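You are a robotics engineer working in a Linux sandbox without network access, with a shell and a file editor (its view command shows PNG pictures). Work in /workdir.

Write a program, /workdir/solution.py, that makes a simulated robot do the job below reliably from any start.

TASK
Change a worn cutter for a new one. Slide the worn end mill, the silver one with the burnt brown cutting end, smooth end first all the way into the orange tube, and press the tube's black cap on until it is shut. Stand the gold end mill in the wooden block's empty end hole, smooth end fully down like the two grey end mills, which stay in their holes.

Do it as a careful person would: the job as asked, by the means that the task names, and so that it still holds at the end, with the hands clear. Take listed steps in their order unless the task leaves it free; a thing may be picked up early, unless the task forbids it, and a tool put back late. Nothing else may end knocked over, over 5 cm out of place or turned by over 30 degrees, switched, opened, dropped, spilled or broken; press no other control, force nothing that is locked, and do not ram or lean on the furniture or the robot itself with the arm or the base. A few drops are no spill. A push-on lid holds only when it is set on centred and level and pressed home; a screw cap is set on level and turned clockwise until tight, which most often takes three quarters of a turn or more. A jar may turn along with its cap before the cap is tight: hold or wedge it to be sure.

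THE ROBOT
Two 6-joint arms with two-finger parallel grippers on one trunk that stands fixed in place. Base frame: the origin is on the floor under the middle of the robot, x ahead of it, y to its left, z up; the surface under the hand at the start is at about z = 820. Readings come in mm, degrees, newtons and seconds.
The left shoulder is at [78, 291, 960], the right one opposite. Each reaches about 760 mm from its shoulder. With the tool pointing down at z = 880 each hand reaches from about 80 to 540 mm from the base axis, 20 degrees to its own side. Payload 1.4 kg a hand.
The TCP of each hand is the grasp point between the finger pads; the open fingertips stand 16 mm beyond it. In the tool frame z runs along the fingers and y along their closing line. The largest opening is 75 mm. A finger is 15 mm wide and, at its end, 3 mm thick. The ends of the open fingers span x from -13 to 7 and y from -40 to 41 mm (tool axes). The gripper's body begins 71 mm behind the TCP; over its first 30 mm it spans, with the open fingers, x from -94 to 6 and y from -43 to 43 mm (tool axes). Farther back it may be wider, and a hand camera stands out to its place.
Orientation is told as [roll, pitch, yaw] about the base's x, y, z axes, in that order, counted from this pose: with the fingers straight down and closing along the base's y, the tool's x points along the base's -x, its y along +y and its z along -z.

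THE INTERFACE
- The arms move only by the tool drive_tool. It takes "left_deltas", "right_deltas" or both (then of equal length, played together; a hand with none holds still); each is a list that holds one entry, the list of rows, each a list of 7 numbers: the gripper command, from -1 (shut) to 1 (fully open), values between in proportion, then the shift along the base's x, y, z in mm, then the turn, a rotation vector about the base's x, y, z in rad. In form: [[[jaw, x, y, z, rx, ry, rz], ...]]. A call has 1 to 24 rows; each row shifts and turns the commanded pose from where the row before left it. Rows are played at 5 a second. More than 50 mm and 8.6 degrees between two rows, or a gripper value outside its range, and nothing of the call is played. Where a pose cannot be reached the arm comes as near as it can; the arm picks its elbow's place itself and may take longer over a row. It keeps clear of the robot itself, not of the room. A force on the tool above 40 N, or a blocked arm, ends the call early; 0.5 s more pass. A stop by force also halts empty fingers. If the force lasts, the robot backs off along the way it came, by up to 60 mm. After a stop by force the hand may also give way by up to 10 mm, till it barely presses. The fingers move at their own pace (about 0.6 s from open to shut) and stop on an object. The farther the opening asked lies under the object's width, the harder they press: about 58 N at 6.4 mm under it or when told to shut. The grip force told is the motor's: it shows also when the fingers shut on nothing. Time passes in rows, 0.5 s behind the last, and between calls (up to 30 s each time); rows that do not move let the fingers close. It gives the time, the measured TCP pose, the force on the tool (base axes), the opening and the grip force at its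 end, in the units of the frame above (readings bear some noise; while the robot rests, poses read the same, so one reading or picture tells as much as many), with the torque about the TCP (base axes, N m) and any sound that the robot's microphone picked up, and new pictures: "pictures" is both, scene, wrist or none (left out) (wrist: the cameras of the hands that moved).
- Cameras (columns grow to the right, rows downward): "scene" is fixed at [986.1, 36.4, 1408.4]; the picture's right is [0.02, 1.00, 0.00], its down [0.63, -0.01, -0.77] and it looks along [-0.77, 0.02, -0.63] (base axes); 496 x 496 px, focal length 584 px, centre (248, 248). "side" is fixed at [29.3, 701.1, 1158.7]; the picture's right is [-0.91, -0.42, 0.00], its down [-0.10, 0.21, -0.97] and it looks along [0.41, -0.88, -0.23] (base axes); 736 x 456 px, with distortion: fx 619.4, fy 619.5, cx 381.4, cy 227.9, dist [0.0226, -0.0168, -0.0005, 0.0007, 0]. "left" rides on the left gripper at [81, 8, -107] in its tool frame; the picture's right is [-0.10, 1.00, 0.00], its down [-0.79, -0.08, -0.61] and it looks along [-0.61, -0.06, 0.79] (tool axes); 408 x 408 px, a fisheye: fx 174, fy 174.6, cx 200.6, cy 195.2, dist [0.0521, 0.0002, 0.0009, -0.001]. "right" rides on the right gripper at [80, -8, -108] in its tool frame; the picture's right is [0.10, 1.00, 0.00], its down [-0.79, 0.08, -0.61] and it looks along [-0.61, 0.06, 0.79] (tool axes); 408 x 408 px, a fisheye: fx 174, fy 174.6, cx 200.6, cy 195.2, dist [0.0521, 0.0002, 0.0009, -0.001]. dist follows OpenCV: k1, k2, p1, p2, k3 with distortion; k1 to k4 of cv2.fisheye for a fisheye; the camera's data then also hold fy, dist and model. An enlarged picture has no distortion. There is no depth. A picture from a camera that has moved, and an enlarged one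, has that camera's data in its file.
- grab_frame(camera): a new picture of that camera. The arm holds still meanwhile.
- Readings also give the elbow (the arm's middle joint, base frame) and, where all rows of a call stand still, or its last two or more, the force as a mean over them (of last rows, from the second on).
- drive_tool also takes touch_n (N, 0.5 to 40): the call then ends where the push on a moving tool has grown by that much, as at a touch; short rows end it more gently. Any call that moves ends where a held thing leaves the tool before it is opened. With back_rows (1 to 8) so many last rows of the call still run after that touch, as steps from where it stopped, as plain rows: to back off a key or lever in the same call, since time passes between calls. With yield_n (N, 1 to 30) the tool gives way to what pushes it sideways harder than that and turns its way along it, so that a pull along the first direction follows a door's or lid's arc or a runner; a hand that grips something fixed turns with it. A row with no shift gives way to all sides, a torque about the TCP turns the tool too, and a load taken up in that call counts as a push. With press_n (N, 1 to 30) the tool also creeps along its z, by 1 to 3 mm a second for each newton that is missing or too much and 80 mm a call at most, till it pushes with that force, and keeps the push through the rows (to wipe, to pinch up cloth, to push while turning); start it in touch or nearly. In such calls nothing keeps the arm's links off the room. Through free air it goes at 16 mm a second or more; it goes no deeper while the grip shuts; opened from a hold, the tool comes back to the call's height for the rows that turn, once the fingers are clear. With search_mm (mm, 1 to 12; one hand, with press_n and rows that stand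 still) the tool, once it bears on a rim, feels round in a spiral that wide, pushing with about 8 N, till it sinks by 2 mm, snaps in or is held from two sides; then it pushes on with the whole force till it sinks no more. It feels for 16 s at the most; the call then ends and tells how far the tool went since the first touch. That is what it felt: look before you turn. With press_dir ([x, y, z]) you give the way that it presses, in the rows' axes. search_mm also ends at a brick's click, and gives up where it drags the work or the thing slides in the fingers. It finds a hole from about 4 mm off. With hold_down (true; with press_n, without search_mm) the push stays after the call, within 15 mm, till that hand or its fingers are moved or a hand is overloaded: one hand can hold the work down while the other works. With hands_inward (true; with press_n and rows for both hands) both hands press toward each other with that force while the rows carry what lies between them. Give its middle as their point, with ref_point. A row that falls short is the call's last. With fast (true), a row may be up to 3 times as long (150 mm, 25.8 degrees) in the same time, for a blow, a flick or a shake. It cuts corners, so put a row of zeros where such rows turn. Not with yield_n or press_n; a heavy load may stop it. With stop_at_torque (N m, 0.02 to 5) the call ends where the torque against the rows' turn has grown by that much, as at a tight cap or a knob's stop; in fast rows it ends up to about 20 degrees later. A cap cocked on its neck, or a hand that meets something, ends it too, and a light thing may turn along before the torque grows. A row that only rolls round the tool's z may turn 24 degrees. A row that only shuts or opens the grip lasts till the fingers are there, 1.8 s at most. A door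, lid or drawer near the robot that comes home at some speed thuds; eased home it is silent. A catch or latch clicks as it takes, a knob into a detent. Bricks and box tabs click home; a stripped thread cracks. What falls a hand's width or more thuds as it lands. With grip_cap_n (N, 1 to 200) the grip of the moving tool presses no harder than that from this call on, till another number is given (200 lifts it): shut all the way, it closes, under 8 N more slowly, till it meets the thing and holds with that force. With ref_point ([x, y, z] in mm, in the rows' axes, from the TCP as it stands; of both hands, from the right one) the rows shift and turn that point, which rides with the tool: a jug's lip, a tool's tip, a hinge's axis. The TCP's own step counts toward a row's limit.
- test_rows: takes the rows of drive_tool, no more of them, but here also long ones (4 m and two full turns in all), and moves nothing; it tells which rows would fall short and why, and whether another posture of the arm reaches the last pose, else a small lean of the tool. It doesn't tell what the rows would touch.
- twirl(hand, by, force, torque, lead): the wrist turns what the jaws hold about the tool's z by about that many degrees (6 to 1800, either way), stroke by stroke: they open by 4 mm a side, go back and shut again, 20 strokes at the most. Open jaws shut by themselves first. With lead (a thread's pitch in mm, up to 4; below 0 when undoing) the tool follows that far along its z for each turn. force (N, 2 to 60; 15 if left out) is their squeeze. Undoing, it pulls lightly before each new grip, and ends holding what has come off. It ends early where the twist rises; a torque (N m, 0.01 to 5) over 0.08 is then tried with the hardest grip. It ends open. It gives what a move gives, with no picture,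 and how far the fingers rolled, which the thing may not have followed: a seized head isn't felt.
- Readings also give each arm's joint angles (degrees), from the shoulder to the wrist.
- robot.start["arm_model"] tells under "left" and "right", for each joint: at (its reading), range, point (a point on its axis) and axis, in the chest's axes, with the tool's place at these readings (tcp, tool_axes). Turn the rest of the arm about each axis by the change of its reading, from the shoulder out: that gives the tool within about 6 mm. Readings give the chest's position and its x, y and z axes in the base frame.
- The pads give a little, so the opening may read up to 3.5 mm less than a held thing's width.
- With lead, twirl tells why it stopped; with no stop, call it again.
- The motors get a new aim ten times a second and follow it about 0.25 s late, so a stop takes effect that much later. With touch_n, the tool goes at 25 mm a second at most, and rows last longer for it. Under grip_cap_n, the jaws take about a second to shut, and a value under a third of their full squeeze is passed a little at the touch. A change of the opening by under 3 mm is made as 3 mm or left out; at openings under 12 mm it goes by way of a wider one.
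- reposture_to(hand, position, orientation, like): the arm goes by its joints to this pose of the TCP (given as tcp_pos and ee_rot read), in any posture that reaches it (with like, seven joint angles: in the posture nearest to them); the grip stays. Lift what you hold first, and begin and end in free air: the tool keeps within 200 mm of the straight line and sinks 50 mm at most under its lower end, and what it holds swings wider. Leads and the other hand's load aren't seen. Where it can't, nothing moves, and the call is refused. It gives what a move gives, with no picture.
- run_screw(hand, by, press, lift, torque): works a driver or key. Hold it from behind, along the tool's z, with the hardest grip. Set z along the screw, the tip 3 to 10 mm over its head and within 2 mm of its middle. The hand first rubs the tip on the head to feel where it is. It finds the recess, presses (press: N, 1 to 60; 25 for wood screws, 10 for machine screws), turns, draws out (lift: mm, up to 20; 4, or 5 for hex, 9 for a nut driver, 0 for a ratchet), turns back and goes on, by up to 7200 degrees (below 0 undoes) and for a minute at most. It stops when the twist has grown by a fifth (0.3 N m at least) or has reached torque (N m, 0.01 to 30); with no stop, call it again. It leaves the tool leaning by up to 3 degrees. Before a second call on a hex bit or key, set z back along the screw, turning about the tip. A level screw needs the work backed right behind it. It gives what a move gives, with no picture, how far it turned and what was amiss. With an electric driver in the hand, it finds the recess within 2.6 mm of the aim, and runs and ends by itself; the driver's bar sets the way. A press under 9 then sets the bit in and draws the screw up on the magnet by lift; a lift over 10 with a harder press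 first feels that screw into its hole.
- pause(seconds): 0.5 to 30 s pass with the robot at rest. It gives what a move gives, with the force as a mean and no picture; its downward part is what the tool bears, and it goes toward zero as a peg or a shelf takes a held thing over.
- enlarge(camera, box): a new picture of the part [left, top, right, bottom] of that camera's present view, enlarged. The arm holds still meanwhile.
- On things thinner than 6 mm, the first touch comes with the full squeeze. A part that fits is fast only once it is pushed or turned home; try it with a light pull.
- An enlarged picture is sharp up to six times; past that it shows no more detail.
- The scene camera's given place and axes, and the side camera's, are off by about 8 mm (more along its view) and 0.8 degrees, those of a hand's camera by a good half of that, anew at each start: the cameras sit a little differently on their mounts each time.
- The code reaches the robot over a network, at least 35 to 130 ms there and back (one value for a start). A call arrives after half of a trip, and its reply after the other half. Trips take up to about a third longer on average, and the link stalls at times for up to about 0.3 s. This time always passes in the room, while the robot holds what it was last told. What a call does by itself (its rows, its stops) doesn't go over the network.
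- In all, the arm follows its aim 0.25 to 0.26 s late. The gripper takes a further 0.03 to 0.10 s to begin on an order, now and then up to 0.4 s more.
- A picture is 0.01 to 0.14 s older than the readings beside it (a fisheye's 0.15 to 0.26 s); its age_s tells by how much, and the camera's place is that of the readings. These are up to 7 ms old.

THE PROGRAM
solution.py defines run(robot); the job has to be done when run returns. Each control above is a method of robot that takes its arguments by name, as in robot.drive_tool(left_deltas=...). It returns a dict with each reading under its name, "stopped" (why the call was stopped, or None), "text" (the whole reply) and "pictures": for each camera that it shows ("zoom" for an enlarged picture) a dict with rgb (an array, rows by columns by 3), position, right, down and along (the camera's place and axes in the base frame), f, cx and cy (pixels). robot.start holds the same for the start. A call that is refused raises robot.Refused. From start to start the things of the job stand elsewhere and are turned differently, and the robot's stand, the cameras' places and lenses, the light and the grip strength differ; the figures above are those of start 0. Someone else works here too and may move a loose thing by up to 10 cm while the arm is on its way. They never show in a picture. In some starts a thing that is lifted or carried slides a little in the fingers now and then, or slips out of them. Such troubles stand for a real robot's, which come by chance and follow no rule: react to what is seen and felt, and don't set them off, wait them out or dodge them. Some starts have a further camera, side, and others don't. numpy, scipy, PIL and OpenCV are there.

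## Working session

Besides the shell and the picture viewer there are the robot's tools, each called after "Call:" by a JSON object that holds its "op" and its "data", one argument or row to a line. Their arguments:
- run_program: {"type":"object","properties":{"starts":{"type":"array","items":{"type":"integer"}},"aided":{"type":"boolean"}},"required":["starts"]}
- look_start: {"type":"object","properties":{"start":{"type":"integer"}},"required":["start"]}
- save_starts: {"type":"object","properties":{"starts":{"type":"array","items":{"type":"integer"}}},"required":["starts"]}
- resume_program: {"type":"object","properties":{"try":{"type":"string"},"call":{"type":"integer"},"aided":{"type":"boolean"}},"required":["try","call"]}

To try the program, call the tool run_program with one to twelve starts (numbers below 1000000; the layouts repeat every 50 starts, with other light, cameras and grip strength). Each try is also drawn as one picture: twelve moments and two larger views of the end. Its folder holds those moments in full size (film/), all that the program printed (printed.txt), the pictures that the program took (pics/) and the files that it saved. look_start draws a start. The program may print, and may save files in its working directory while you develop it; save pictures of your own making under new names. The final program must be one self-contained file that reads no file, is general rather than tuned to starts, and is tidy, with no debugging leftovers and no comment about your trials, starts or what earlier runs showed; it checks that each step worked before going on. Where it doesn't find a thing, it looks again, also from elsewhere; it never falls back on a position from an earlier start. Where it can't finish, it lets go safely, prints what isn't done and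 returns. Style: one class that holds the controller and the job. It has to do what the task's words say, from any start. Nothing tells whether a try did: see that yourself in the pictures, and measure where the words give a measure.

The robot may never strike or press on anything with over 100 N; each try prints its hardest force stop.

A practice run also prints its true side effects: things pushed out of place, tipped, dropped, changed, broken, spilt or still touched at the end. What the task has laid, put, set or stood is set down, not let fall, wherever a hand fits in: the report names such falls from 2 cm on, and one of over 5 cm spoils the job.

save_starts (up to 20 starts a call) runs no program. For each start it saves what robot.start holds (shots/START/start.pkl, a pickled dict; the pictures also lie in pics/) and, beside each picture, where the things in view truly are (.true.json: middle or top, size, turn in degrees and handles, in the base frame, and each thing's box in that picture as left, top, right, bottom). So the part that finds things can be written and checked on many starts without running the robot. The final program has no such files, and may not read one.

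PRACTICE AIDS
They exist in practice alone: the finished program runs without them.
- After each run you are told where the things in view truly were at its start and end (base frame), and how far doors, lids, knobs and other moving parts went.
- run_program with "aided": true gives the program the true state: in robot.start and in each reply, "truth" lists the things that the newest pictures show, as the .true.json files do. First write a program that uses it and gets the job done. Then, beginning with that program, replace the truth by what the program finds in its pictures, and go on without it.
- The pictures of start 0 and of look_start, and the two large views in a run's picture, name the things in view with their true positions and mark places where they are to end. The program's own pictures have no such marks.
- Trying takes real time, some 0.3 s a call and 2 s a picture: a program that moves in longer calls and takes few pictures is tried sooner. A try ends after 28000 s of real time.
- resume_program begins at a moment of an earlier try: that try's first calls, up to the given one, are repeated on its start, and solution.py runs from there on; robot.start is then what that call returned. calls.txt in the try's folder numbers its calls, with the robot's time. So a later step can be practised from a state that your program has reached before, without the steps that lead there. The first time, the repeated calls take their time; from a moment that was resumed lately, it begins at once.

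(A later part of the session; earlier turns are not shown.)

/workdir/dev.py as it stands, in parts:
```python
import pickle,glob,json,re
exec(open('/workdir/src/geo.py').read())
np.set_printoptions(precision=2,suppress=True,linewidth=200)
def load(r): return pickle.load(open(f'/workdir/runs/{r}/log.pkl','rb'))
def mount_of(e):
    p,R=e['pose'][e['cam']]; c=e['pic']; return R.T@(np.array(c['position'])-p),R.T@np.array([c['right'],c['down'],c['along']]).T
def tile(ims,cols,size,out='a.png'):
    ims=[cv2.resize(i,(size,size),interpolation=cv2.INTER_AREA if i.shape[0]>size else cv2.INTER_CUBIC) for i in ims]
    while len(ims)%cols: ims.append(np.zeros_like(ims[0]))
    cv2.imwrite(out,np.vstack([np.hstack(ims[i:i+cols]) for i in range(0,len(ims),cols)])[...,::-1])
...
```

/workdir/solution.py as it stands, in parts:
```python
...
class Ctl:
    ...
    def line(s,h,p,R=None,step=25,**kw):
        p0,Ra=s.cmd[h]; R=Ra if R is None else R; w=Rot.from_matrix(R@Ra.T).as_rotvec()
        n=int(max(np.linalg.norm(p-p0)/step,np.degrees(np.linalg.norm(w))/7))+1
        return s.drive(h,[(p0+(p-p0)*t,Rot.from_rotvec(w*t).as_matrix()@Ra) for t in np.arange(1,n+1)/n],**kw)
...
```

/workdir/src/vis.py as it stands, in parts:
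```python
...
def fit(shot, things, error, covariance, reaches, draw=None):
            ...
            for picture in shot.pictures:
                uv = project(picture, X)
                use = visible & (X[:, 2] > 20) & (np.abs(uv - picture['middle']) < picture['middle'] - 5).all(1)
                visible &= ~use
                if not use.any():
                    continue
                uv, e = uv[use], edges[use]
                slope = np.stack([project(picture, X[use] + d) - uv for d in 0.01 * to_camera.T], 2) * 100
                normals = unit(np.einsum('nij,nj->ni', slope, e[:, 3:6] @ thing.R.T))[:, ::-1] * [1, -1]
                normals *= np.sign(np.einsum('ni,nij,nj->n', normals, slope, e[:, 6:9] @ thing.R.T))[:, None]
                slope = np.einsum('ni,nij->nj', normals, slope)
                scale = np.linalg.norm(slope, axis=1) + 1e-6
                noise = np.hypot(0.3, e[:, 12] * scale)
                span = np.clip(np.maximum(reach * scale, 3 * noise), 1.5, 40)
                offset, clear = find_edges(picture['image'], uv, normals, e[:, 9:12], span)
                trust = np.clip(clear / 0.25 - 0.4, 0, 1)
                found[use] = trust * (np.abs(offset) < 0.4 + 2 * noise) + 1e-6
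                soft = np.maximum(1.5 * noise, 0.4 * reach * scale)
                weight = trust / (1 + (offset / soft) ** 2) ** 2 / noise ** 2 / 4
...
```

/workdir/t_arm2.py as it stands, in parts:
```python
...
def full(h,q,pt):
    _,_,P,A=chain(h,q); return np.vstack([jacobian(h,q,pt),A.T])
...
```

View /workdir/a.png

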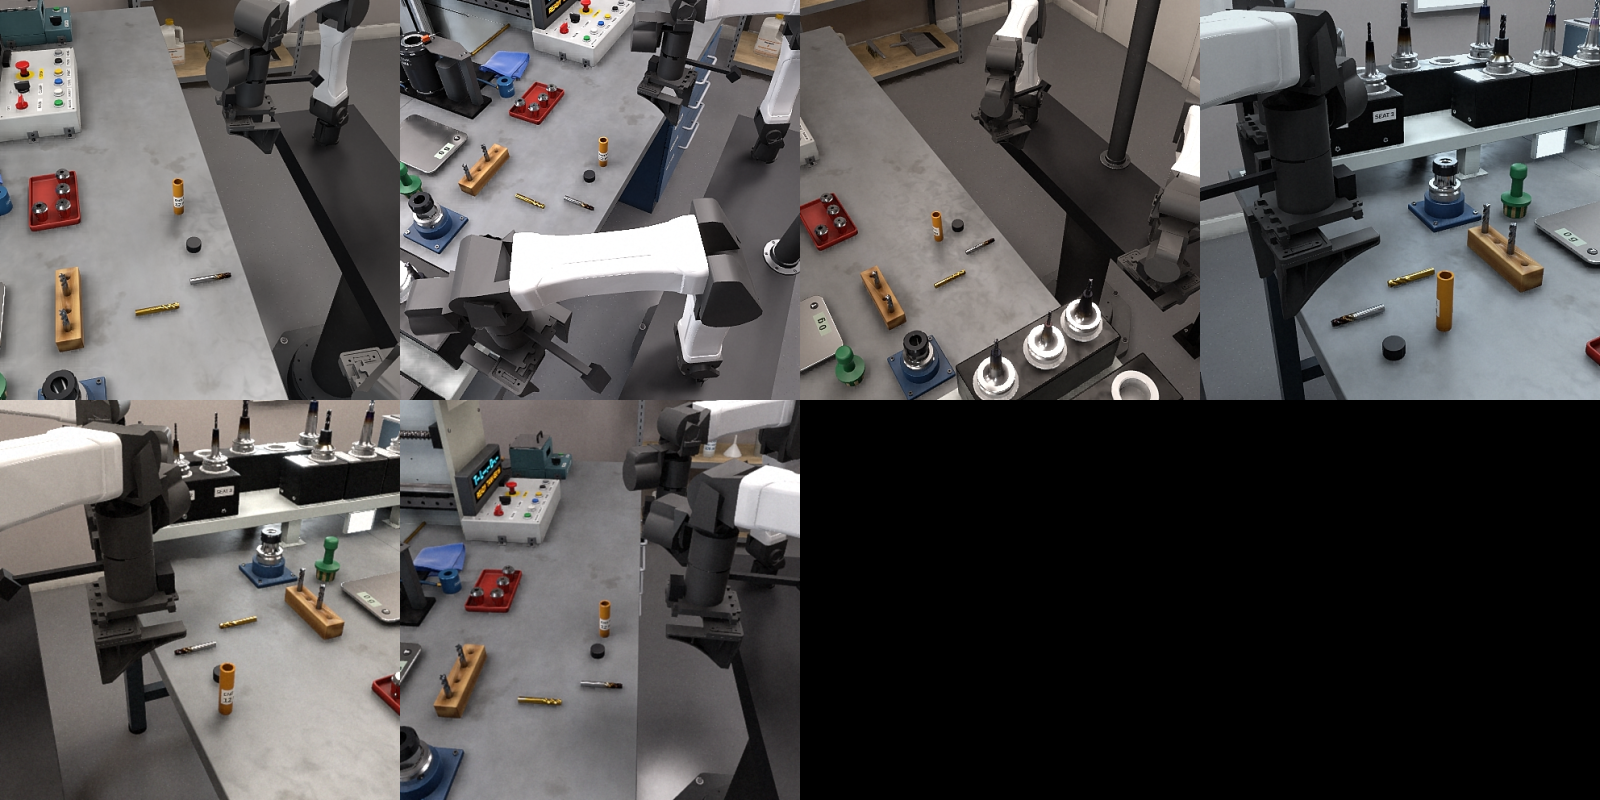

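```bash
cd /workdir && mkdir -p old && cp src/*.py old/ && cp solution.py old/collect.py && cat > src/1_geo.py <<'EOF'
"""Stows a worn end mill in its tube, shuts the tube, and stands the new end mill in the block.

One Kalman filter holds the poses of the things and the cameras and the errors of the arms' joints. It is fed by
fitting the things' outlines to the pictures, and every move is planned from it. Lengths are in mm, angles in degrees.
"""
import copy
import itertools
from types import SimpleNamespace

import cv2
import numpy as np
from scipy.spatial.transform import Rotation

# The arms. Stiffness is in N m per degree; friction holds a joint up to its band away from its aim.
SIDE = {'left': 1, 'right': -1}
OTHER = {'left': 'right', 'right': 'left'}
LOWER, UPPER = np.array([-148, -88, 20, -88, 20, -118]), np.array([173, 118, 165, 88, 160, 118])
STIFFNESS = np.radians([80, 80, 80, 5, 5, 5])
BAND = np.array([0.2, 0.65, 0.5, 0.35, 0.3, 0.3])
DITHER = (1, -1, 0.8, -0.7, 0.6, -0.5, 0.4, -0.3, 0.2, -0.1, 0)
UP, DOWN_POSE = np.array([0.0, 0.0, 1.0]), np.diag([-1.0, 1.0, -1.0])

# A hand in its tool's axes: the fingers' ends, and boxes round the body, rail, wrist, camera bar and camera.
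TIPS = np.array([[7.0, 0.0, 16.0], [-5.5, 0.0, 16.0]])
HAND = np.array([[[-94, -45, -101], [6, 45, -71]], [[-70, -70, -112], [-18, 70, -85]], [[-80, -38, -270], [-8, 38, -71]],
                 [[-8, -20, -140], [80, 20, -112]], [[62, -26, -128], [98, 26, -90]]], float)
CORNERS = np.array([corner for box in HAND for corner in itertools.product(*box.T)])

# The bench and the things. A thing's own frame has its origin in its foot (a mill's smooth end) and z along it.
TABLE, TRAVEL = 820.0, 950.0
BENCH = np.array([[270.0, -400.0], [850.0, 400.0]])
MILL_RADIUS, MILL_LENGTH, SHANK, MILL_WEIGHT = 6.0, 83.0, 43.0, 0.65
TUBE_RADIUS, TUBE_BORE, TUBE_HEIGHT, TUBE_FLOOR = 11.9, 9.0, 92.0, 4.0
CAP_RADIUS, CAP_HEIGHT, CAP_SEAT = 16.0, 18.0, 15.0
BLOCK, HOLES, HOLE_RADIUS, HOLE_DEPTH = np.array([160.0, 44.0, 36.0]), (-57.0, -19.0, 19.0, 57.0), 6.9, 28.0
MILLS = ('gold', 'worn')
SIZES = {'block': (24.0, BLOCK[0]), 'tube': (TUBE_RADIUS, TUBE_HEIGHT), 'gold': (MILL_RADIUS, MILL_LENGTH),
         'cap': (CAP_RADIUS, CAP_HEIGHT), 'worn': (MILL_RADIUS, MILL_LENGTH)}
MOUTHS = {'tube': TUBE_HEIGHT * UP, 'block': np.array([HOLES[0], 0, BLOCK[2]])}

# How the colour inside an edge differs from the colour outside it.
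WARM, DARK, LIGHT, ANY = (0.75, 0.2, -0.95), (-0.58, -0.58, -0.58), (0.75, 0.6, 0.2), (0.0, 0.0, 0.0)


def unit(v):
    return v / (np.linalg.norm(v, axis=-1, keepdims=True) + 1e-12)


def ramp(x, low, high):
    return np.clip((x - low) / (high - low), 0, 1)


def turn(axis, degrees):
    """Rotation about the x, y or z axis (0, 1, 2)."""
    c, s = np.cos(np.radians(degrees)), np.sin(np.radians(degrees))
    i, j = (axis + 1) % 3, (axis + 2) % 3
    R = np.eye(3)
    R[i, i], R[i, j], R[j, i], R[j, j] = c, -s, s, c
    return R


def spin(rotation_vector):
    return Rotation.from_rotvec(rotation_vector).as_matrix()


def twist_between(start, end):
    return Rotation.from_matrix(end @ start.T).as_rotvec()


def bearing(v):
    return np.degrees(np.arctan2(v[1], v[0]))


def toward(degrees):
    return turn(2, degrees)[:, 0]


def slant(R):
    """How far a thing's axis is from upright."""
    return np.degrees(np.arccos(np.clip(R[2, 2], -1, 1)))


def leaning(heading, tilt):
    """Tool axes with the fingers tilted from straight down toward a heading, the camera behind them."""
    return turn(2, heading) @ turn(1, -tilt) @ DOWN_POSE


def lying(yaw):
    """The axes of a mill that lies with its cutting end toward a heading."""
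    return turn(2, yaw) @ turn(1, 90)


def root(hand):
    return np.array([60.0, 300.0 * SIDE[hand], 960.0])


def chain(hand, q):
    """TCP, tool axes, and a point and the direction of each joint's axis."""
    s = SIDE[hand]
    swivel = turn(2, -s * q[0])
    pitch = swivel @ turn(1, q[1] + q[2] + q[3] - 180)
    R = pitch @ turn(0, s * (q[4] - 90)) @ turn(2, s * q[5]) @ DOWN_POSE
    shoulder = root(hand) + 20 * swivel[:, 0]
    elbow = shoulder + swivel @ turn(1, q[1]) @ [0, 0, 264]
    wrist = elbow + swivel @ turn(1, q[1] + q[2] - 90) @ [245, 0, 60]
    centre = wrist - 74 * pitch[:, 2]
    across = swivel[:, 1]
    points = np.array([root(hand), shoulder, elbow, wrist, centre, centre])
    axes = np.array([-s * UP, across, across, across, s * pitch[:, 0], -s * R[:, 2]])
    return centre + R @ [44, 0, 166.3], R, points, axes


def forward(hand, q):
    return chain(hand, q)[:2]


def inverse(hand, p, R):
    """Joint angles for a tool pose; out of reach, the elbow's angle falls below its range."""
    s = SIDE[hand]
    centre = p - R @ [44, 0, 166.3] - root(hand)
    swivel = bearing(centre)
    M = turn(2, -swivel) @ R @ DOWN_POSE
    pitch = np.arctan2(M[0, 2], M[2, 2])
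    out, high = np.hypot(*centre[:2]) - 20 + 74 * np.sin(pitch), centre[2] + 74 * np.cos(pitch)
    upper, fore = 264, np.hypot(245, 60)
    bend = np.arccos(np.clip((out ** 2 + high ** 2 - upper ** 2 - fore ** 2) / (2 * upper * fore), -1, 1))
    j2 = np.degrees(np.arctan2(out, high) - np.arctan2(fore * np.sin(bend), upper + fore * np.cos(bend)))
    j3 = np.degrees(bend) + 13.76
    return np.array([-s * swivel, j2, j3, 180 + np.degrees(pitch) - j2 - j3,
                     90 - s * np.degrees(np.arcsin(np.clip(M[1, 2], -1, 1))),
                     s * np.degrees(np.arctan2(M[1, 0], M[1, 1]))])


def jacobian(hand, q, point):
    """How a point that rides on the tool moves, in mm for a degree of each joint (3 by 6)."""
    _, _, points, axes = chain(hand, q)
    return np.radians(np.cross(axes, point - points)).T


def preload(hand, q, point, force):
    """How far the joints' aims must lie beyond their angles for the tool to exert a force at a point."""
    return np.degrees(jacobian(hand, q, point).T @ force) / 1000 / STIFFNESS


def finger_gap(X, width):
    """Roughly how far points in the tool's axes lie outside the fingers."""
    x, y, z = X[..., 0], np.abs(X[..., 1]) - width / 2, X[..., 2]
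    thickness = np.maximum(2.8 + 0.18 * (16 - z), 7.6 - 0.39 * (z + 11))
    return np.max([z - 16, x - 7, 0.76 * (-x - 5.5 - 0.86 * (16 - z)), -y, 0.95 * (y - thickness), -75 - z], 0)


def box_gap(X, low, high):
    return np.maximum(low - X, X - high).max(-1)


def hand_gap(X, width):
    return np.min([finger_gap(X, width)] + [box_gap(X, *box) for box in HAND], 0)


def thing_gap(kind, X):
    """Roughly how far points in a thing's own frame lie outside it."""
    if kind == 'block':
        return box_gap(X, BLOCK * [-0.5, -0.5, 0], BLOCK * [0.5, 0.5, 1])
    radius, length = SIZES[kind]
    return np.maximum(np.hypot(X[..., 0], X[..., 1]) - radius, np.abs(X[..., 2] - length / 2) - length / 2)


def surface(kind):
    """Points all over a thing; the block counts with a mill in every hole but the one to be filled."""
    if kind == 'block':
        top = list(itertools.product(np.linspace(-80, 80, 21), np.linspace(-22, 22, 5), BLOCK[2:]))
        return np.vstack([top] + [surface('gold') + [x, 0, BLOCK[2] - HOLE_DEPTH] for x in HOLES[1:]])
    radius, length = SIZES[kind]
    return np.array([radius * toward(a) + z * UP for a in range(0, 360, 90 if kind in MILLS else 30)
                     for z in np.linspace(0, length, int(length / 9) + 1)])


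SURFACES = {kind: surface(kind) for kind in SIZES}
EOF
cat > src/2_vis.py <<'EOF'


def project(picture, X):
    """Pixels of points given in the camera's axes."""
    x, y, z = np.moveaxis(X, -1, 0)
    if picture.get('model') == 'fisheye':
        r = np.hypot(x, y) + 1e-9
        angle = np.arctan2(r, z)
        scale = angle * np.polyval([*picture['dist'][::-1], 1], angle ** 2) / r
    else:
        scale = 1 / np.maximum(z, 1e-3)
    return np.stack([picture['cx'] + picture['f'] * x * scale,
                     picture['cy'] + picture.get('fy', picture['f']) * y * scale], -1)


def framed(picture, uv):
    """Which pixels lie well inside a picture, and inside a fisheye's circle."""
    inside = ((uv > 4) & (uv < np.array(picture['rgb'].shape[1::-1]) - 5)).all(-1)
    if picture.get('model') == 'fisheye':
        inside &= np.linalg.norm(uv - [picture['cx'], picture['cy']], axis=-1) < 1.12 * picture['f']
    return inside


def sample(image, uv):
    count = uv.size // 2
    grid = np.resize(np.clip(uv, -9, 9999).astype(np.float32), (count // 256 + 1, 256, 2))
    values = cv2.remap(image, grid, None, cv2.INTER_LINEAR, borderMode=cv2.BORDER_REPLICATE)
    return values.reshape(-1, *image.shape[2:])[:count].reshape(uv.shape[:-1] + image.shape[2:])


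def straight(a, b, outward, count, contrast, slack=0.1):
    """Edge points as rows of: place, tangent, outward direction, contrast, and the model's slack in mm."""
    a, b = np.asarray(a, float), np.asarray(b, float)
    places = a + np.outer((np.arange(count) + 0.5) / count, b - a)
    return np.hstack([places, np.tile([*unit(b - a), *outward, *contrast, slack], (count, 1))])


def arc(centre, radius, middle, half, outward, count, contrast, slack=0.1):
    """Edge points on a level circle; outward has a radial and an axial part."""
    angle = middle + half * ((2 * np.arange(count) + 1) / count - 1)
    radial = np.stack([np.cos(angle), np.sin(angle), 0 * angle], 1)
    return np.hstack([centre + radius * radial, np.cross(UP, radial), outward[0] * radial + outward[1] * UP,
                      np.tile([*contrast, slack], (count, 1))])


def flanks(eye, radius, low, high, count, contrast, slack=0.1):
    """The two straight outlines of a cylinder."""
    middle, half = np.arctan2(eye[1], eye[0]), np.arccos(radius / max(np.hypot(*eye[:2]), radius))
    radials = [np.array([np.cos(a), np.sin(a), 0]) for a in (middle - half, middle + half)]
    return np.vstack([straight(radius * r + low * UP, radius * r + high * UP, r, count, contrast, slack)
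                      for r in radials])


def rim(eye, radius, height, facing, count, contrast, bevel=0.0, slack=0.1):
    """The outline of a cylinder's end that faces up (1) or down (-1)."""
    middle = np.arctan2(eye[1], eye[0]) + np.pi * (facing * (eye[2] - height) > 0)
    return arc((height - facing * bevel) * UP, radius - bevel, middle, 1.35, (1, facing), count, contrast, slack)


def outline(kind, eye):
    """The edges of a thing as seen from a point in its own frame."""
    if kind == 'tube':
        parts = [flanks(eye, TUBE_RADIUS, 1, TUBE_HEIGHT - 2, 24, WARM), rim(eye, TUBE_RADIUS, 0, -1, 12, WARM),
                 rim(eye, TUBE_RADIUS, TUBE_HEIGHT, 1, 12, WARM, 0.3)]
        if eye[2] > TUBE_HEIGHT + 0.3 * np.hypot(*eye[:2]):
            parts.append(arc(MOUTHS['tube'], TUBE_BORE, 0, np.pi, (-1, 0), 16, LIGHT, 0.25))
    elif kind == 'cap':
        parts = [flanks(eye, CAP_RADIUS, 2, CAP_HEIGHT - 2, 6, DARK), rim(eye, CAP_RADIUS, 0, -1, 24, DARK, 0.2),
                 rim(eye, CAP_RADIUS, CAP_HEIGHT, 1, 16, DARK, 0.3)]
    elif kind in MILLS:
        smooth, fluted = (WARM, WARM) if kind == 'gold' else (ANY, DARK)
        parts = [flanks(eye, MILL_RADIUS, 1, SHANK, 20, smooth, 0.05), rim(eye, MILL_RADIUS, 0, -1, 10, smooth, 0.1),
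                 flanks(eye, MILL_RADIUS - 0.6, SHANK + 6, MILL_LENGTH - 2, 8, fluted, 0.7),
                 rim(eye, MILL_RADIUS - 0.6, MILL_LENGTH - 0.5, 1, 6, fluted, slack=0.7)]
    else:
        parts, half = [], BLOCK / 2
        for along, sign_a, sign_b in itertools.product(range(3), (-1, 1), (-1, 1)):
            a, b = sign_a * np.eye(3)[(along + 1) % 3], sign_b * np.eye(3)[(along + 2) % 3]
            centre, reach = half * (UP + a + b), np.eye(3)[along] * (half - 2)
            if (eye - centre) @ a * ((eye - centre) @ b) < 0:
                parts.append(straight(centre - reach, centre + reach, a + b, 8 if along else 20, WARM, 0.2))
        over = eye - MOUTHS['block']
        if over[2] > 0.15 * np.hypot(*over[:2]):
            parts.append(arc(MOUTHS['block'], HOLE_RADIUS, 0, np.pi, (-1, 0), 24, ANY))
    return np.vstack(parts)


def finger_outline(width):
    """The edges of the open fingers as their own camera sees them."""
    parts = []
    for s in (-1, 1):
        y = s * width / 2
        parts += [straight((7, y + s * 2.9, 15), (7, y + s * 7.4, -10), (0, s, 0), 14, DARK),
                  straight((7, y + s * 8.4, -13), (7, y + s * 16.5, -34), (0, s, 0), 8, DARK, 0.3),
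                  straight((7, y + s * 1.0, 16), (7, y + s * 2.2, 16), (0, 0, 1), 3, DARK),
                  straight((4, y, 15.8), (-4, y, 15.8), (0, -s, 1), 6, DARK),
                  straight((-6.5, y, 15), (-25, y, -7), (0, -s, 0), 12, DARK)]
    return np.vstack(parts)


def find_edges(image, uv, normals, contrast, reach):
    """Offset in pixels of the best edge along each normal within reach, and how clear it is (0 to 1).

    A good edge has the expected contrast and a calm picture just outside it."""
    steps = np.arange(-2 * int(reach.max()) - 4, 2 * int(reach.max()) + 15) / 2
    along = normals[:, ::-1] * [-1, 1]
    profile = sum(sample(image, (uv + k * along)[:, None] + steps[:, None] * normals[:, None])
                  for k in (-1, 0, 1)) / 3
    change = profile[:, :-3] - profile[:, 3:]
    steps = steps[:-3] + 0.75
    size = np.linalg.norm(change, axis=2)
    signed = np.einsum('nsc,nc->ns', change, contrast)
    strength = np.where(contrast.any(1)[:, None], np.minimum(size, np.maximum(signed, 0) * 2.5), size)
    beyond = cv2.dilate(strength, np.ones((1, 5)), anchor=(0, 0))[:, 6:]
    steps, size, strength = steps[:-6], size[:, :-6], strength[:, :-6]
    clear = strength / (strength + 0.06) * (1 - 0.8 * beyond / (beyond + np.maximum(0.06, 0.25 * strength)))
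    peak = (size >= np.roll(size, 1, 1)) & (size >= np.roll(size, -1, 1)) & (np.abs(steps) <= reach[:, None])
    score = np.where(peak, clear * np.exp(-0.4 * (steps / reach[:, None]) ** 2), 0)
    best, rows = np.clip(score.argmax(1), 1, len(steps) - 2), np.arange(len(uv))
    before, at, after = (size[rows, best + k] for k in (-1, 0, 1))
    offset = steps[best] + np.clip(0.25 * (before - after) / np.minimum(before - 2 * at + after, -1e-6), -0.25, 0.25)
    return offset, np.where(peak[rows, best], clear[rows, best], 0)


def likeness(image, kind):
    """For each pixel: how much it looks like a thing's foot, like its head, and unlike what lies round it."""
    red, green, blue = np.moveaxis(image + 0.02, 2, 0)
    warmth, yellow, light, colour = 1 - blue / red, green / red, image.max(2), np.ptp(image, axis=2)
    clutter = np.maximum(ramp(light, 0.7, 0.4), ramp(colour / (light + 0.1), 0.15, 0.35))
    if kind == 'tube':
        foot = head = around = ramp(warmth, 0.45, 0.75) * ramp(yellow, 0.35, 0.48) * ramp(yellow, 0.8, 0.7)
    elif kind == 'gold':
        foot = head = ramp(warmth, 0.15, 0.45) * ramp(yellow, 0.62, 0.74)
        around = np.maximum(head, 0.7 * clutter)
    elif kind == 'block':
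        foot = head = around = ramp(warmth, 0.15, 0.35) * ramp(warmth, 0.9, 0.78) * ramp(yellow, 0.45, 0.55)
    elif kind == 'cap':
        foot = head = ramp(light, 0.85, 0.5) * ramp(colour, 0.2, 0.08)
        around = clutter
    else:
        table = cv2.medianBlur(np.uint8(np.clip(light * 128, 0, 255)), 41) / np.float32(128)
        foot = ramp(cv2.blur(np.abs(light - table), (3, 3)), 0.03, 0.15) * ramp(np.abs(warmth), 0.4, 0.2)
        head = ramp(light / (table + 0.01), 0.85, 0.55) * ramp(warmth, 0.0, 0.25) * ramp(red - green, 0.45, 0.25)
        around = np.maximum(0.5 * foot, clutter)
    return np.dstack([foot, head, around]).astype(np.float32)


def resemblance(picture, maps, kind, centres, yaws):
    """How well a thing on the table, with its middle at each of these places, matches a picture (up to 1)."""
    radius, length = SIZES[kind]
    axis = UP + 0 * centres if kind in ('tube', 'cap') else np.stack([np.cos(yaws), np.sin(yaws), 0 * yaws], 1)
    view = unit(centres - picture['eye'])
    side = unit(np.cross(axis, view))
    forth = np.cross(view, side)
    half = axis * length / 2 + forth * radius * np.abs((axis * view).sum(1, keepdims=True))
    pixel = np.linalg.norm(centres - picture['eye'], axis=1, keepdims=True) / picture['f']
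    margin = 2 * pixel + (6.5 if kind == 'block' else 2.5)
    inner = [t * half + k * radius * side for k, n, end in ((0, 10, 0.9), (-0.5, 6, 0.7), (0.5, 6, 0.7))
             for t in np.linspace(-end, end, n)]
    sides = [t * half + k * (radius + margin) * side for k in (-1, 1) for t in np.linspace(-0.8, 0.8, 6)]
    ends = [t * (half + margin * forth) + k * radius * side for t in (-1, 1) for k in (-0.4, 0, 0.4)]
    uv = project(picture, (centres[:, None] + np.stack(inner + sides + ends, 1) - picture['eye']) @ picture['axes'])
    values = np.where(framed(picture, uv)[..., None], sample(maps, uv), [0, 0, 0.5])
    head = np.isin(np.arange(22), (6, 7, 8, 9, 14, 15, 20, 21))
    inside = np.where(head, values[:, :22, 1], values[:, :22, 0]).mean(1)
    if kind == 'worn':
        inside = np.sqrt(inside * values[:, [7, 8, 9, 15, 21], 1].mean(1))
    return inside - 0.7 * values[:, 22:34, 2].mean(1) - 0.4 * values[:, 34:, 2].mean(1)


def locate(picture, kind, near, reach):
    """The score, middle and heading of the best match for a thing on the table within reach of a point."""
    maps = likeness(picture['image'], kind)
    radius, length = SIZES[kind]
    upright, step = kind in ('tube', 'cap'), min(radius * 0.6, 8)
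    grid = np.stack(np.meshgrid(*[np.arange(-reach, reach + 1, step)] * 2), -1).reshape(-1, 2)
    grid = grid[np.hypot(*grid.T) <= reach] + near[:2]
    grid = grid[((grid > BENCH[0]) & (grid < BENCH[1])).all(1)]
    centres = np.column_stack([grid, np.full(len(grid), TABLE + (length / 2 if upright else min(radius, 18)))])
    uv = project(picture, (centres[:, None] + np.outer((-0.35, 0, 0.35), UP) * length * upright - picture['eye'])
                 @ picture['axes'])
    if framed(picture, uv).any():
        centres = centres[(sample(maps, uv)[..., :2].max(2) * framed(picture, uv)).max(1) > 0.3]
    if not len(centres):
        return 0.0, near, 0.0
    yaws = np.radians([0] if upright else np.arange(0, 360 if kind == 'worn' else 180, 12))
    scores = np.array([resemblance(picture, maps, kind, centres, np.full(len(centres), yaw)) for yaw in yaws])
    k, i = np.unravel_index(scores.argmax(), scores.shape)
    nudges = np.array(list(itertools.product(np.linspace(-1, 1, 9), repeat=3)))
    centres, yaws = centres[i] + nudges * [1.5 * step, 1.5 * step, 0], yaws[k] + 0.15 * nudges[:, 2] * (not upright)
    scores = resemblance(picture, maps, kind, centres, yaws)
    weights = np.exp((scores - scores.max()) / 0.02)
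    return scores.max(), weights @ centres / weights.sum(), np.degrees(weights @ yaws / weights.sum())


def resting(kind, centre, yaw):
    """The pose of a thing that rests on the table with its middle over a place."""
    foot = np.array([centre[0], centre[1], TABLE])
    if kind in MILLS:
        return foot + MILL_RADIUS * UP - toward(yaw) * MILL_LENGTH / 2, lying(yaw)
    return foot, turn(2, yaw)


def reversed_in(picture, kind, p, R):
    """Evidence (above 0) that the gold mill's flutes, or the block's empty end hole, are at the other end."""
    def colours(points):
        return sample(picture['image'], project(picture, (p + points @ R.T - picture['eye']) @ picture['axes']))

    if kind == 'gold':
        lines = np.linspace(4, 36, 24)[:, None] * UP + np.array([[[0, y, 0]] for y in (-2.5, 0, 2.5)])
        foot, head = (np.abs(np.diff(colours(lines + z * UP).sum(2))).mean() for z in (0, SHANK))
        return (foot - head) / (foot + head + 1e-6)
    spots = np.array(list(itertools.product((-2, 2), (-2, 2), BLOCK[2] + np.arange(0, 9, 2))), float)
    near, far = (colours(spots + [x, 0, 0]).mean(0) for x in (HOLES[0], HOLES[-1]))
    return near[2] / near[0] - far[2] / far[0]
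EOF
```

```text
(no output)
```

```bash
cd /workdir && cat > src/3_job.py <<'EOF'


def grip_pose(kind, p, R, grip):
    """The tool's pose for a grip on a thing that rests on the table; the fingers' ends just reach the table."""
    if kind in MILLS:
        place, axes = p + grip.along * R[:, 2], leaning(bearing(R[:, 2]) + grip.heading, grip.tilt)
    else:
        axes = leaning(grip.heading, grip.tilt)
        place = p - 8 * axes[:, 2]
    return np.array([place[0], place[1], TABLE - (TIPS @ axes[2]).min()]), axes


def upright_pose(held_p, held_R, foot, heading):
    """The tool's pose that holds a thing upright with its foot at a place, given its pose in the tool's axes."""
    axis = held_R[:, 2]
    R = leaning(heading, np.degrees(np.arctan2(-axis[0], -axis[2])))
    R = spin(np.cross(R @ axis, UP)) @ R
    return foot - R @ held_p, R


def joint_room(hand, p, R):
    """How many degrees a tool pose leaves to the joints' limits; the wrist also has to stay ahead of the trunk."""
    q = inverse(hand, p, R)
    return min((q - LOWER).min(), (UPPER - q).min(), (p - R @ [44, 0, 166.3])[0] - 200)


class Setback(Exception):
    """A step has gone wrong and must be begun again."""


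class Job:
    def __init__(self, robot):
        self.robot = robot
        self.covariance = np.zeros((0, 0))
        self.arms, self.bodies, self.lenses = {}, {}, {}
        for hand in SIDE:
            self.arms[hand] = SimpleNamespace(at=self.claim(12), error=np.zeros(12), q=np.zeros(6), sag=np.zeros(6),
                                              opening=75.0, load=None, grip=None)
        self.read(robot.start)
        for hand, arm in self.arms.items():
            arm.aim, arm.opening = arm.q, arm.width
            self.covariance[arm.at, arm.at] = np.diag(np.square([1.5, 2, 2, 3, 3, 4] + [0.25] * 6))
            self.add(f'{hand} fingers', hand, *self.pose(hand), np.zeros(6))
        for camera in ('scene', *SIDE):
            lens = self.lenses[camera] = dict(robot.grab_frame(camera=camera)['pictures'][camera], white=150.0)
            axes = np.column_stack([lens['right'], lens['down'], lens['along']])
            self.add(f'{camera} camera', camera if camera in SIDE else None, np.array(lens['position']),
                     Rotation.from_matrix(axes).as_matrix(), [4.5] * 3 + [0.5] * 3 if camera in SIDE else [10] * 3 + [0.8] * 3)
        for name in SIZES:
            self.add(name, None, np.append(BENCH.mean(0), TABLE), np.eye(3), np.zeros(6))

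    # ----- What is known: the filter's state -----

    def claim(self, count):
        self.covariance = np.pad(self.covariance, (0, count))
        return slice(len(self.covariance) - count, len(self.covariance))

    def add(self, name, *placing):
        self.bodies[name] = SimpleNamespace(at=self.claim(6), known=False, certainty=0.0)
        self.put(name, *placing)

    def put(self, name, holder, p, R, spread):
        """Sets a body's pose anew. It then rides on its holder, in whose axes the spread is given."""
        body = self.bodies[name]
        origin, frame = self.pose(holder)
        body.holder, body.p, body.R = holder, frame.T @ (p - origin), frame.T @ R
        self.covariance[body.at, :] = self.covariance[:, body.at] = 0
        self.loosen(name, spread)

    def loosen(self, name, spread):
        at = self.bodies[name].at
        self.covariance[at, at] += np.diag(np.square(spread))

    def placed(self, name):
        """The pose of a hand or body, and its twist for a unit change of each part of the state."""
        if name in self.bodies:
            body = self.bodies[name]
            origin, frame, twist = self.placed(body.holder)
            p = origin + frame @ body.p
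            twist[:, body.at] = np.block([[frame, np.radians(np.cross(p, frame.T).T)], [0 * frame, np.radians(frame)]])
            return p, frame @ body.R, twist
        twist = np.zeros((6, len(self.covariance)))
        if name is None:
            return np.zeros(3), np.eye(3), twist
        p, R, pivots, axes = chain(name, self.posture(name))
        twist[:, self.arms[name].at] = np.tile(np.radians(np.hstack([np.cross(pivots, axes), axes]).T), 2)
        return p, R, twist

    def pose(self, name):
        return self.placed(name)[:2]

    def posture(self, hand):
        """The true joint angles: the readings, a lasting error, and one that changes as the arm moves."""
        arm = self.arms[hand]
        return arm.q + arm.error[:6] + arm.error[6:]

    def middle(self, name):
        p, R = self.pose(name)
        return p + R[:, 2] * (BLOCK[2] if name == 'block' else SIZES[name][1]) / 2

    def heading(self, name):
        return bearing(self.pose(name)[1][:, 2 if name in MILLS else 0])

    def mouth(self, host):
        p, R = self.pose(host)
        return p + R @ MOUTHS[host]

    def loose(self):
        return [name for name in SIZES if self.bodies[name].holder is None]

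    def correct(self, step):
        for arm in self.arms.values():
            arm.error = arm.error + step[arm.at]
        for body in self.bodies.values():
            body.p, body.R = body.p + step[body.at][:3], spin(np.radians(step[body.at][3:])) @ body.R

    def snapshot(self):
        return copy.deepcopy((self.covariance, {**self.arms, **self.bodies}))

    def restore(self, snapshot):
        self.covariance, saved = snapshot
        for name, part in {**self.arms, **self.bodies}.items():
            vars(part).update(vars(saved[name]))

    def read(self, reply):
        for hand, arm in self.arms.items():
            R = Rotation.from_euler('xyz', reply[f'{hand}_ee_rot'], degrees=True).as_matrix() @ DOWN_POSE
            q = inverse(hand, np.array(reply[f'{hand}_tcp_pos'], float), R)
            keep, changing = np.exp(-np.abs(q - arm.q).max() / 30), slice(arm.at.start + 6, arm.at.stop)
            arm.q, arm.width = q, reply[f'{hand}_grip_width']
            arm.error[6:] *= keep
            self.covariance[changing, :] *= keep
            self.covariance[:, changing] *= keep
            self.covariance[changing, changing] += (1 - keep ** 2) * 0.25 ** 2 * np.eye(6)

    # ----- Looking -----

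    def picture(self, camera, point=None, size=0):
        """A picture with the table's colour made white; given a point, an enlarged one of what lies round it."""
        lens = self.lenses[camera]
        if point is None:
            picture = self.robot.grab_frame(camera=camera)['pictures'][camera]
        else:
            eye, axes = self.pose(f'{camera} camera')
            width = lens['rgb'].shape[0]
            half = int(np.clip(size * lens['f'] / np.linalg.norm(point - eye), width / 12, width / 2))
            u, v = np.clip(project(lens, (point - eye) @ axes), half, width - half).astype(int).tolist()
            picture = self.robot.enlarge(camera=camera, box=[u - half, v - half, u + half, v + half])['pictures']['zoom']
        picture = self.sighted(dict(picture, camera=camera))
        grid = np.array(list(itertools.product(np.arange(310, 700, 8.0), np.arange(-250, 250, 8.0), [TABLE])))
        uv = project(picture, (grid - picture['eye']) @ picture['axes'])
        colours = sample(picture['rgb'].astype(np.float32), uv)[framed(picture, uv)]
        colours = colours[(np.ptp(colours, axis=1) < 0.25 * colours.mean(1)) & (colours.mean(1) > 70)]
        if len(colours) > 100:
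            lens['white'] = np.median(colours, 0)
        picture['image'] = np.float32(picture['rgb'] / lens['white'])
        return picture

    def sighted(self, picture):
        """Gives a picture its camera's pose as it is now believed to be."""
        picture['eye'], picture['axes'], picture['twist'] = self.placed(f"{picture['camera']} camera")
        return picture

    def in_sight(self, picture, name, X):
        """Which points of a thing lie in a picture with no hand or other thing before them."""
        rays = picture['eye'] - X
        length = np.linalg.norm(rays, axis=1, keepdims=True)
        way = X[:, None] + (rays / length)[:, None] * np.minimum(np.cumsum(np.linspace(1, 9, 60)), length - 50)[..., None]
        free = framed(picture, project(picture, -rays @ picture['axes']))
        if name.endswith('fingers'):
            return free
        for hand, arm in self.arms.items():
            p, R = self.pose(hand)
            free &= hand_gap((way - p) @ R, arm.width).min(1) > 1
        for other in SIZES:
            if other != name and self.bodies[other].known and (other, self.bodies[other].holder) != ('worn', name):
                p, R = self.pose(other)
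                free &= thing_gap(other, (way - p) @ R).min(1) > 0.5
        return free

    def edges(self, picture, name):
        """The visible part of a body's outline, and its share of the whole."""
        p, R = self.pose(name)
        holder = self.bodies[name].holder
        edges = outline(name, (picture['eye'] - p) @ R) if name in SIZES else finger_outline(self.arms[holder].width)
        visible = self.in_sight(picture, name, p + edges[:, :3] @ R.T)
        return edges[visible], visible.mean()

    def pixels(self, picture, X):
        """The pixels of points, and their change for a mm along each axis."""
        uv, *near = (project(picture, (X + d - picture['eye']) @ picture['axes']) for d in (0, *0.01 * np.eye(3)))
        return uv, (np.stack(near, -1) - uv[..., None]) / 0.01

    def fit(self, picture, name):
        """Draws a body's outline onto the edges in a picture. The state is kept only if most of them are found."""
        saved, C = self.snapshot(), self.covariance
        moved, quality = np.zeros(len(C)), 0.0
        for k in range(11):
            self.sighted(picture)
            p, R, twist = self.placed(name)
            if k % 5 == 0:
                edges, _ = self.edges(picture, name)
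            if len(edges) < 10:
                quality = 0.0
                break
            X = p + edges[:, :3] @ R.T
            uv, slope = self.pixels(picture, X)
            normals = unit(np.einsum('nij,nj->ni', slope, edges[:, 3:6] @ R.T))[:, ::-1] * [1, -1]
            normals *= np.sign(np.einsum('ni,nij,nj->n', normals, slope, edges[:, 6:9] @ R.T))[:, None]
            slope = np.einsum('ni,nij->nj', normals, slope)
            scale = np.linalg.norm(slope, axis=1)
            J = np.hstack([slope, np.cross(X, slope)]) @ (twist - picture['twist'])
            noise = np.hypot(0.3, edges[:, 12] * scale)
            doubt = 0.68 ** k * np.minimum(3 * np.sqrt(np.abs((J @ C * J).sum(1))) + 1.5 * scale, 14 * scale)
            offset, clear = find_edges(picture['image'], uv, normals, edges[:, 9:12],
                                       np.clip(np.maximum(doubt, 3 * noise), 1.5, 45))
            trust = ramp(clear, 0.1, 0.35)
            weight = trust / (1 + (offset / np.maximum(1.5 * noise, 0.4 * doubt)) ** 2) ** 2 / (2 * noise) ** 2
            gain = np.linalg.inv(np.eye(len(C)) + C @ J.T @ (weight[:, None] * J))
            step = gain @ (C @ J.T @ (weight * offset) - moved)
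            self.correct(step)
            moved += step
            quality = np.mean(trust * (np.abs(offset) < 0.4 + 2 * noise))
        if quality < 0.55:
            self.restore(saved)
        else:
            self.covariance = (gain @ C + C @ gain.T) / 2
        self.sighted(picture)
        return quality >= 0.55

    def take_in(self, picture, name, centre):
        """Takes in a rough sighting of a thing's middle, unless it is too far from where the thing should be."""
        X = self.middle(name)
        uv, slope = self.pixels(picture, X)
        miss = self.pixels(picture, centre)[0] - uv
        J = np.hstack([slope, np.cross(X, slope)]) @ (self.placed(name)[2] - picture['twist'])
        doubt, noise = J @ self.covariance @ J.T, 2.0 ** 2 * slope @ slope.T + 0.7 ** 2 * np.eye(2)
        if miss @ np.linalg.solve(doubt + noise, miss) > 16:
            return False
        if np.trace(doubt) > np.trace(noise):
            gain = self.covariance @ J.T @ np.linalg.inv(doubt + noise)
            self.correct(gain @ miss)
            self.covariance = self.covariance - gain @ J @ self.covariance
            self.sighted(picture)
        return True

    def adopt(self, picture, name, centre, yaw):
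        """Believes that a thing rests at a new place if its outline is found there."""
        saved = self.snapshot()
        self.put(name, None, *resting(name, centre, yaw), [40, 40, 0.1, 0, 0, 5 * (name not in ('tube', 'cap'))])
        self.bodies[name].known = True
        self.take_in(picture, name, centre)
        if self.edges(picture, name)[1] > 0.5 and self.fit(picture, name):
            return True
        self.restore(saved)
        self.sighted(picture)
        return False

    def survey(self, camera):
        """Looks at all loose things in a camera's view, follows those that have moved, and names those it saw."""
        picture = self.picture(camera)
        unmoved, elsewhere = [], []
        for name in self.loose():
            if self.bodies[name].known and self.edges(picture, name)[1] > 0.6:
                self.loosen(name, [0.3, 0.3, 0, 0, 0, 0.2 * (name not in ('tube', 'cap'))])
                score, centre, yaw = locate(picture, name, self.middle(name), 75)
                turned = name not in ('tube', 'cap') and abs(np.sin(np.radians(yaw - self.heading(name)))) > 0.3
                if score > 0.35 and not turned and self.take_in(picture, name, centre):
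                    unmoved.append(name)
                    continue
            elsewhere.append(name)
        seen = [name for name in unmoved if self.fit(picture, name)]
        for name in elsewhere + [name for name in unmoved if name not in seen]:
            known = self.bodies[name].known
            if known and self.edges(picture, name)[1] < 0.6:
                continue
            score, centre, yaw = locate(picture, name, self.middle(name), 140 if known else 500)
            if name in ('gold', 'block') and np.cos(np.radians(yaw - self.heading(name))) < 0:
                yaw += 180
            if score > 0.4 and self.adopt(picture, name, centre, yaw):
                seen.append(name)
                if name in ('gold', 'block'):
                    self.bodies[name].certainty = 0.0
                    self.inspect(camera, [name])
        return seen

    def inspect(self, camera, names, point=None, size=None):
        """Measures things in an enlarged picture, and names those that it confirmed."""
        if point is None:
            point, size = self.middle(names[0]), SIZES[names[0]][1] / 2 + 25
        picture = self.picture(camera, point, size)
        seen = [name for name in names if self.fit(picture, name)]
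        for name in seen:
            thing = self.bodies[name]
            if name in ('gold', 'block') and thing.holder is None and self.edges(picture, name)[1] > 0.8:
                thing.certainty -= reversed_in(picture, name, *self.pose(name))
                if thing.certainty < 0 and self.adopt(picture, name, self.middle(name), self.heading(name) + 180):
                    thing.certainty *= -1
        return seen

    def search(self):
        """Finds all loose things anew: with the scene camera, then with the hands' cameras from more and more places."""
        for name in self.loose():
            self.bodies[name].known = False
        seen = self.survey('scene')
        for heading, out in ((35, 330), (55, 380), (15, 380), (40, 240), (30, 480)):
            for hand, s in SIDE.items():
                if set(seen) >= set(self.loose()):
                    return
                self.travel(hand, root(hand) + out * toward(-s * heading) + 70 * UP, leaning(-s * heading, 35))
                seen += self.survey(hand)
                self.park(hand)
        missing = [name for name in self.loose() if name not in seen]
        if missing:
            raise Setback(f"not found on the bench: {', '.join(missing)}")

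    # ----- Moving -----

    def play(self, hand, aims, stride=35, rest=2, **options):
        """Sends an arm's aim through joint angles, and then lets it come to rest."""
        arm = self.arms[hand]
        rows = []
        for aim in np.clip(aims, LOWER - 1, UPPER):
            for count in itertools.count(1):
                poses = [forward(hand, q) for q in np.linspace(arm.aim, aim, count + 1)]
                steps = np.array([[*(b[0] - a[0]), *twist_between(a[1], b[1])] for a, b in zip(poses, poses[1:])])
                if np.linalg.norm(steps.reshape(-1, 2, 3) / [[stride], [0.13]], axis=2).max() <= 1:
                    break
            rows += steps.tolist()
            arm.aim = aim
        rows = [[float(np.clip(arm.opening / 37.5 - 1, -1, 1)), *row] for row in rows + [[0.0] * 6] * rest]
        for start in range(0, len(rows), 24):
            reply = self.robot.drive_tool(**{f'{hand}_deltas': [rows[start:start + 24]]}, **options)
            self.read(reply)
            if reply['stopped']:
                arm.aim = arm.q + arm.sag
            if arm.load and arm.width < 2 * SIZES[arm.load][0] - 5:
                self.bodies[arm.load].known = False
                self.let_be(hand, None)
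                raise Setback('the fingers have lost what they held')
            if reply['stopped']:
                raise Setback(f"the {hand} arm was stopped: {reply['stopped']}")
        return reply

    def joints(self, hand, p, R):
        """What the joints read when the tool truly has a pose."""
        return inverse(hand, p, R) - self.posture(hand) + self.arms[hand].q

    def droop(self, hand, q):
        """How far the aim has to lie beyond these joint angles to bear the arm and its load."""
        arm = self.arms[hand]
        if arm.load not in MILLS:
            return arm.sag
        p, R = forward(hand, q)
        held = self.bodies[arm.load]
        return arm.sag + preload(hand, q, p + R @ (held.p + held.R[:, 2] * MILL_LENGTH / 2), MILL_WEIGHT * UP)

    def follow(self, hand, poses, stride=35):
        """Moves the tool through true poses, leading each joint that moves by what its friction holds back."""
        path = np.array([self.arms[hand].q] + [self.joints(hand, *pose) for pose in poses])
        leads = BAND * np.clip(np.diff(path, axis=0) / 0.06, -1, 1)
        return self.play(hand, [q + self.droop(hand, q) + lead for q, lead in zip(path[1:], leads)], stride)

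    def glide(self, hand, p, R=None, stride=20):
        """Moves the tool along a straight line."""
        start, axes = self.pose(hand)
        twist = np.zeros(3) if R is None else twist_between(axes, R)
        count = int(max(np.linalg.norm(p - start) / stride, np.linalg.norm(twist) / 0.1)) + 1
        return self.follow(hand, [(start + t * (p - start), spin(t * twist) @ axes)
                                  for t in np.arange(1, count + 1) / count], 40)

    def raised(self, hand, p, R):
        """A place for the tool, lifted until the hand and its load pass over everything on the bench."""
        points = [TIPS, CORNERS]
        if self.arms[hand].load:
            held = self.bodies[self.arms[hand].load]
            points.append(held.p + SURFACES[self.arms[hand].load] @ held.R.T)
        return p + UP * max(TRAVEL - p[2] - (np.vstack(points) @ R[2]).min(), 0)

    def rise(self, hand):
        p, R = self.pose(hand)
        top = self.raised(hand, p, R)
        if top[2] > p[2] + 6:
            self.glide(hand, top)

    def travel(self, hand, p, R):
        """Goes straight up, across by the joints, and straight down to a pose."""
        self.rise(hand)
        top = self.raised(hand, p, R)
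        start, end = self.posture(hand), inverse(hand, top, R)
        poses = [forward(hand, q) for q in np.linspace(start, end, int(np.abs(end - start).max() / 4) + 2)[1:]]
        self.follow(hand, [(self.raised(hand, *pose), pose[1]) for pose in poses])
        if top[2] > p[2] + 1:
            self.glide(hand, p, R)

    def park(self, hand):
        heading = -8 * SIDE[hand]
        p = root(hand) + 170 * toward(heading) + 80 * UP
        if np.linalg.norm(self.pose(hand)[0] - p) > 30:
            self.travel(hand, p, leaning(heading, 18))

    def settle(self, hand, p, R, tolerance=1.5):
        """Brings the tool to a pose close by, with a dying sway that frees the joints from their friction."""
        arm = self.arms[hand]
        target = self.joints(hand, p, R)
        for _ in range(4):
            aim = target + self.droop(hand, target)
            self.play(hand, [aim + k * 1.5 * BAND for k in DITHER])
            arm.sag = arm.sag + 0.7 * np.clip(target - arm.q, -2, 2)
            if np.linalg.norm(self.pose(hand)[0] - p) < tolerance and np.abs(target - arm.q).max() < 0.8:
                break

    def open_to(self, hand, opening, **options):
        self.arms[hand].opening = opening
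        return self.play(hand, [self.arms[hand].aim], **options)

    def let_be(self, hand, holder):
        """Notes that a hand's load now rests on the table or in another thing."""
        name, self.arms[hand].load = self.arms[hand].load, None
        if holder:
            self.put(name, holder, *self.pose(name), [1, 1, 2, 1, 1, 0])
        else:
            self.put(name, None, *resting(name, self.middle(name), self.heading(name)), [5, 5, 0.1, 0, 0, 4 * (name in MILLS)])

    # ----- Planning -----

    def obstacles(self, *ignored):
        poses = {name: self.pose(name) for name in SIZES if name not in ignored and self.bodies[name].known}
        return np.vstack([np.zeros(3)] + [p + SURFACES[name] @ R.T for name, (p, R) in poses.items()])

    def ease(self, hand, p, R, opening, points, rise=140):
        """How comfortably a hand comes straight down to a pose: the least room of its joints and round it."""
        room = min(joint_room(hand, p, R), joint_room(hand, p + rise * UP, R) + 4)
        if room <= 0:
            return room - 50
        near = points[np.linalg.norm((points - p)[:, :2], axis=1) < 190]
        lifts = np.arange(0, 100, 12)[:, None, None] * UP
        gap = hand_gap((near - p - lifts) @ R, opening).min(initial=50)
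        over_table = p[2] + (CORNERS @ R[2]).min() - TABLE
        return min(room, 12, 0.6 * gap, 0.6 * over_table) + 0.05 * min(room, 25) + 0.05 * min(gap, 40)

    def placing(self, hand, name, held_p, held_R, host):
        """The ease and heading of the best way for a hand to lower a thing, held like this, into its host."""
        mouth = self.mouth(host)
        depth = {'gold': HOLE_DEPTH, 'worn': MILL_LENGTH - 14, 'cap': CAP_SEAT}[name]
        points, straight_on = self.obstacles(name, *['tube', 'worn'] * (host == 'tube')), bearing(mouth - root(hand))
        return max((self.ease(hand, *upright_pose(held_p, held_R, mouth - depth * UP, straight_on + off), 45, points,
                              depth + TRAVEL - mouth[2]) - abs(off) / 25, straight_on + off) for off in range(-60, 61, 10))

    def grips(self, name, host):
        """The grips with which a thing can go into its host, each with the ease of putting it there."""
        if name == 'cap':
            options = itertools.product(SIDE, [0], [None], (12, 20, 28, 36), [48])
        else:
            options = itertools.product(SIDE, [MILL_LENGTH - (3 if name == 'worn' else 8)], [0], (-20, -25, -30), [28])
        grips = []
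        for hand, along, heading, tilt, opening in options:
            grip = SimpleNamespace(hand=hand, along=along, heading=heading or 0, tilt=tilt, opening=opening)
            p, R = resting(name, np.zeros(3), 0)
            tcp, axes = grip_pose(name, p, R, grip)
            grip.ease = self.placing(hand, name, (p - tcp) @ axes, axes.T @ R, host)[0]
            if name == 'cap':
                grip.ease -= tilt / 20 + np.linalg.norm(self.mouth(host) - root(hand)) / 200 - 3
                grips += [SimpleNamespace(**{**vars(grip), 'heading': h}) for h in range(-150, 151, 15)]
            else:
                grips.append(grip)
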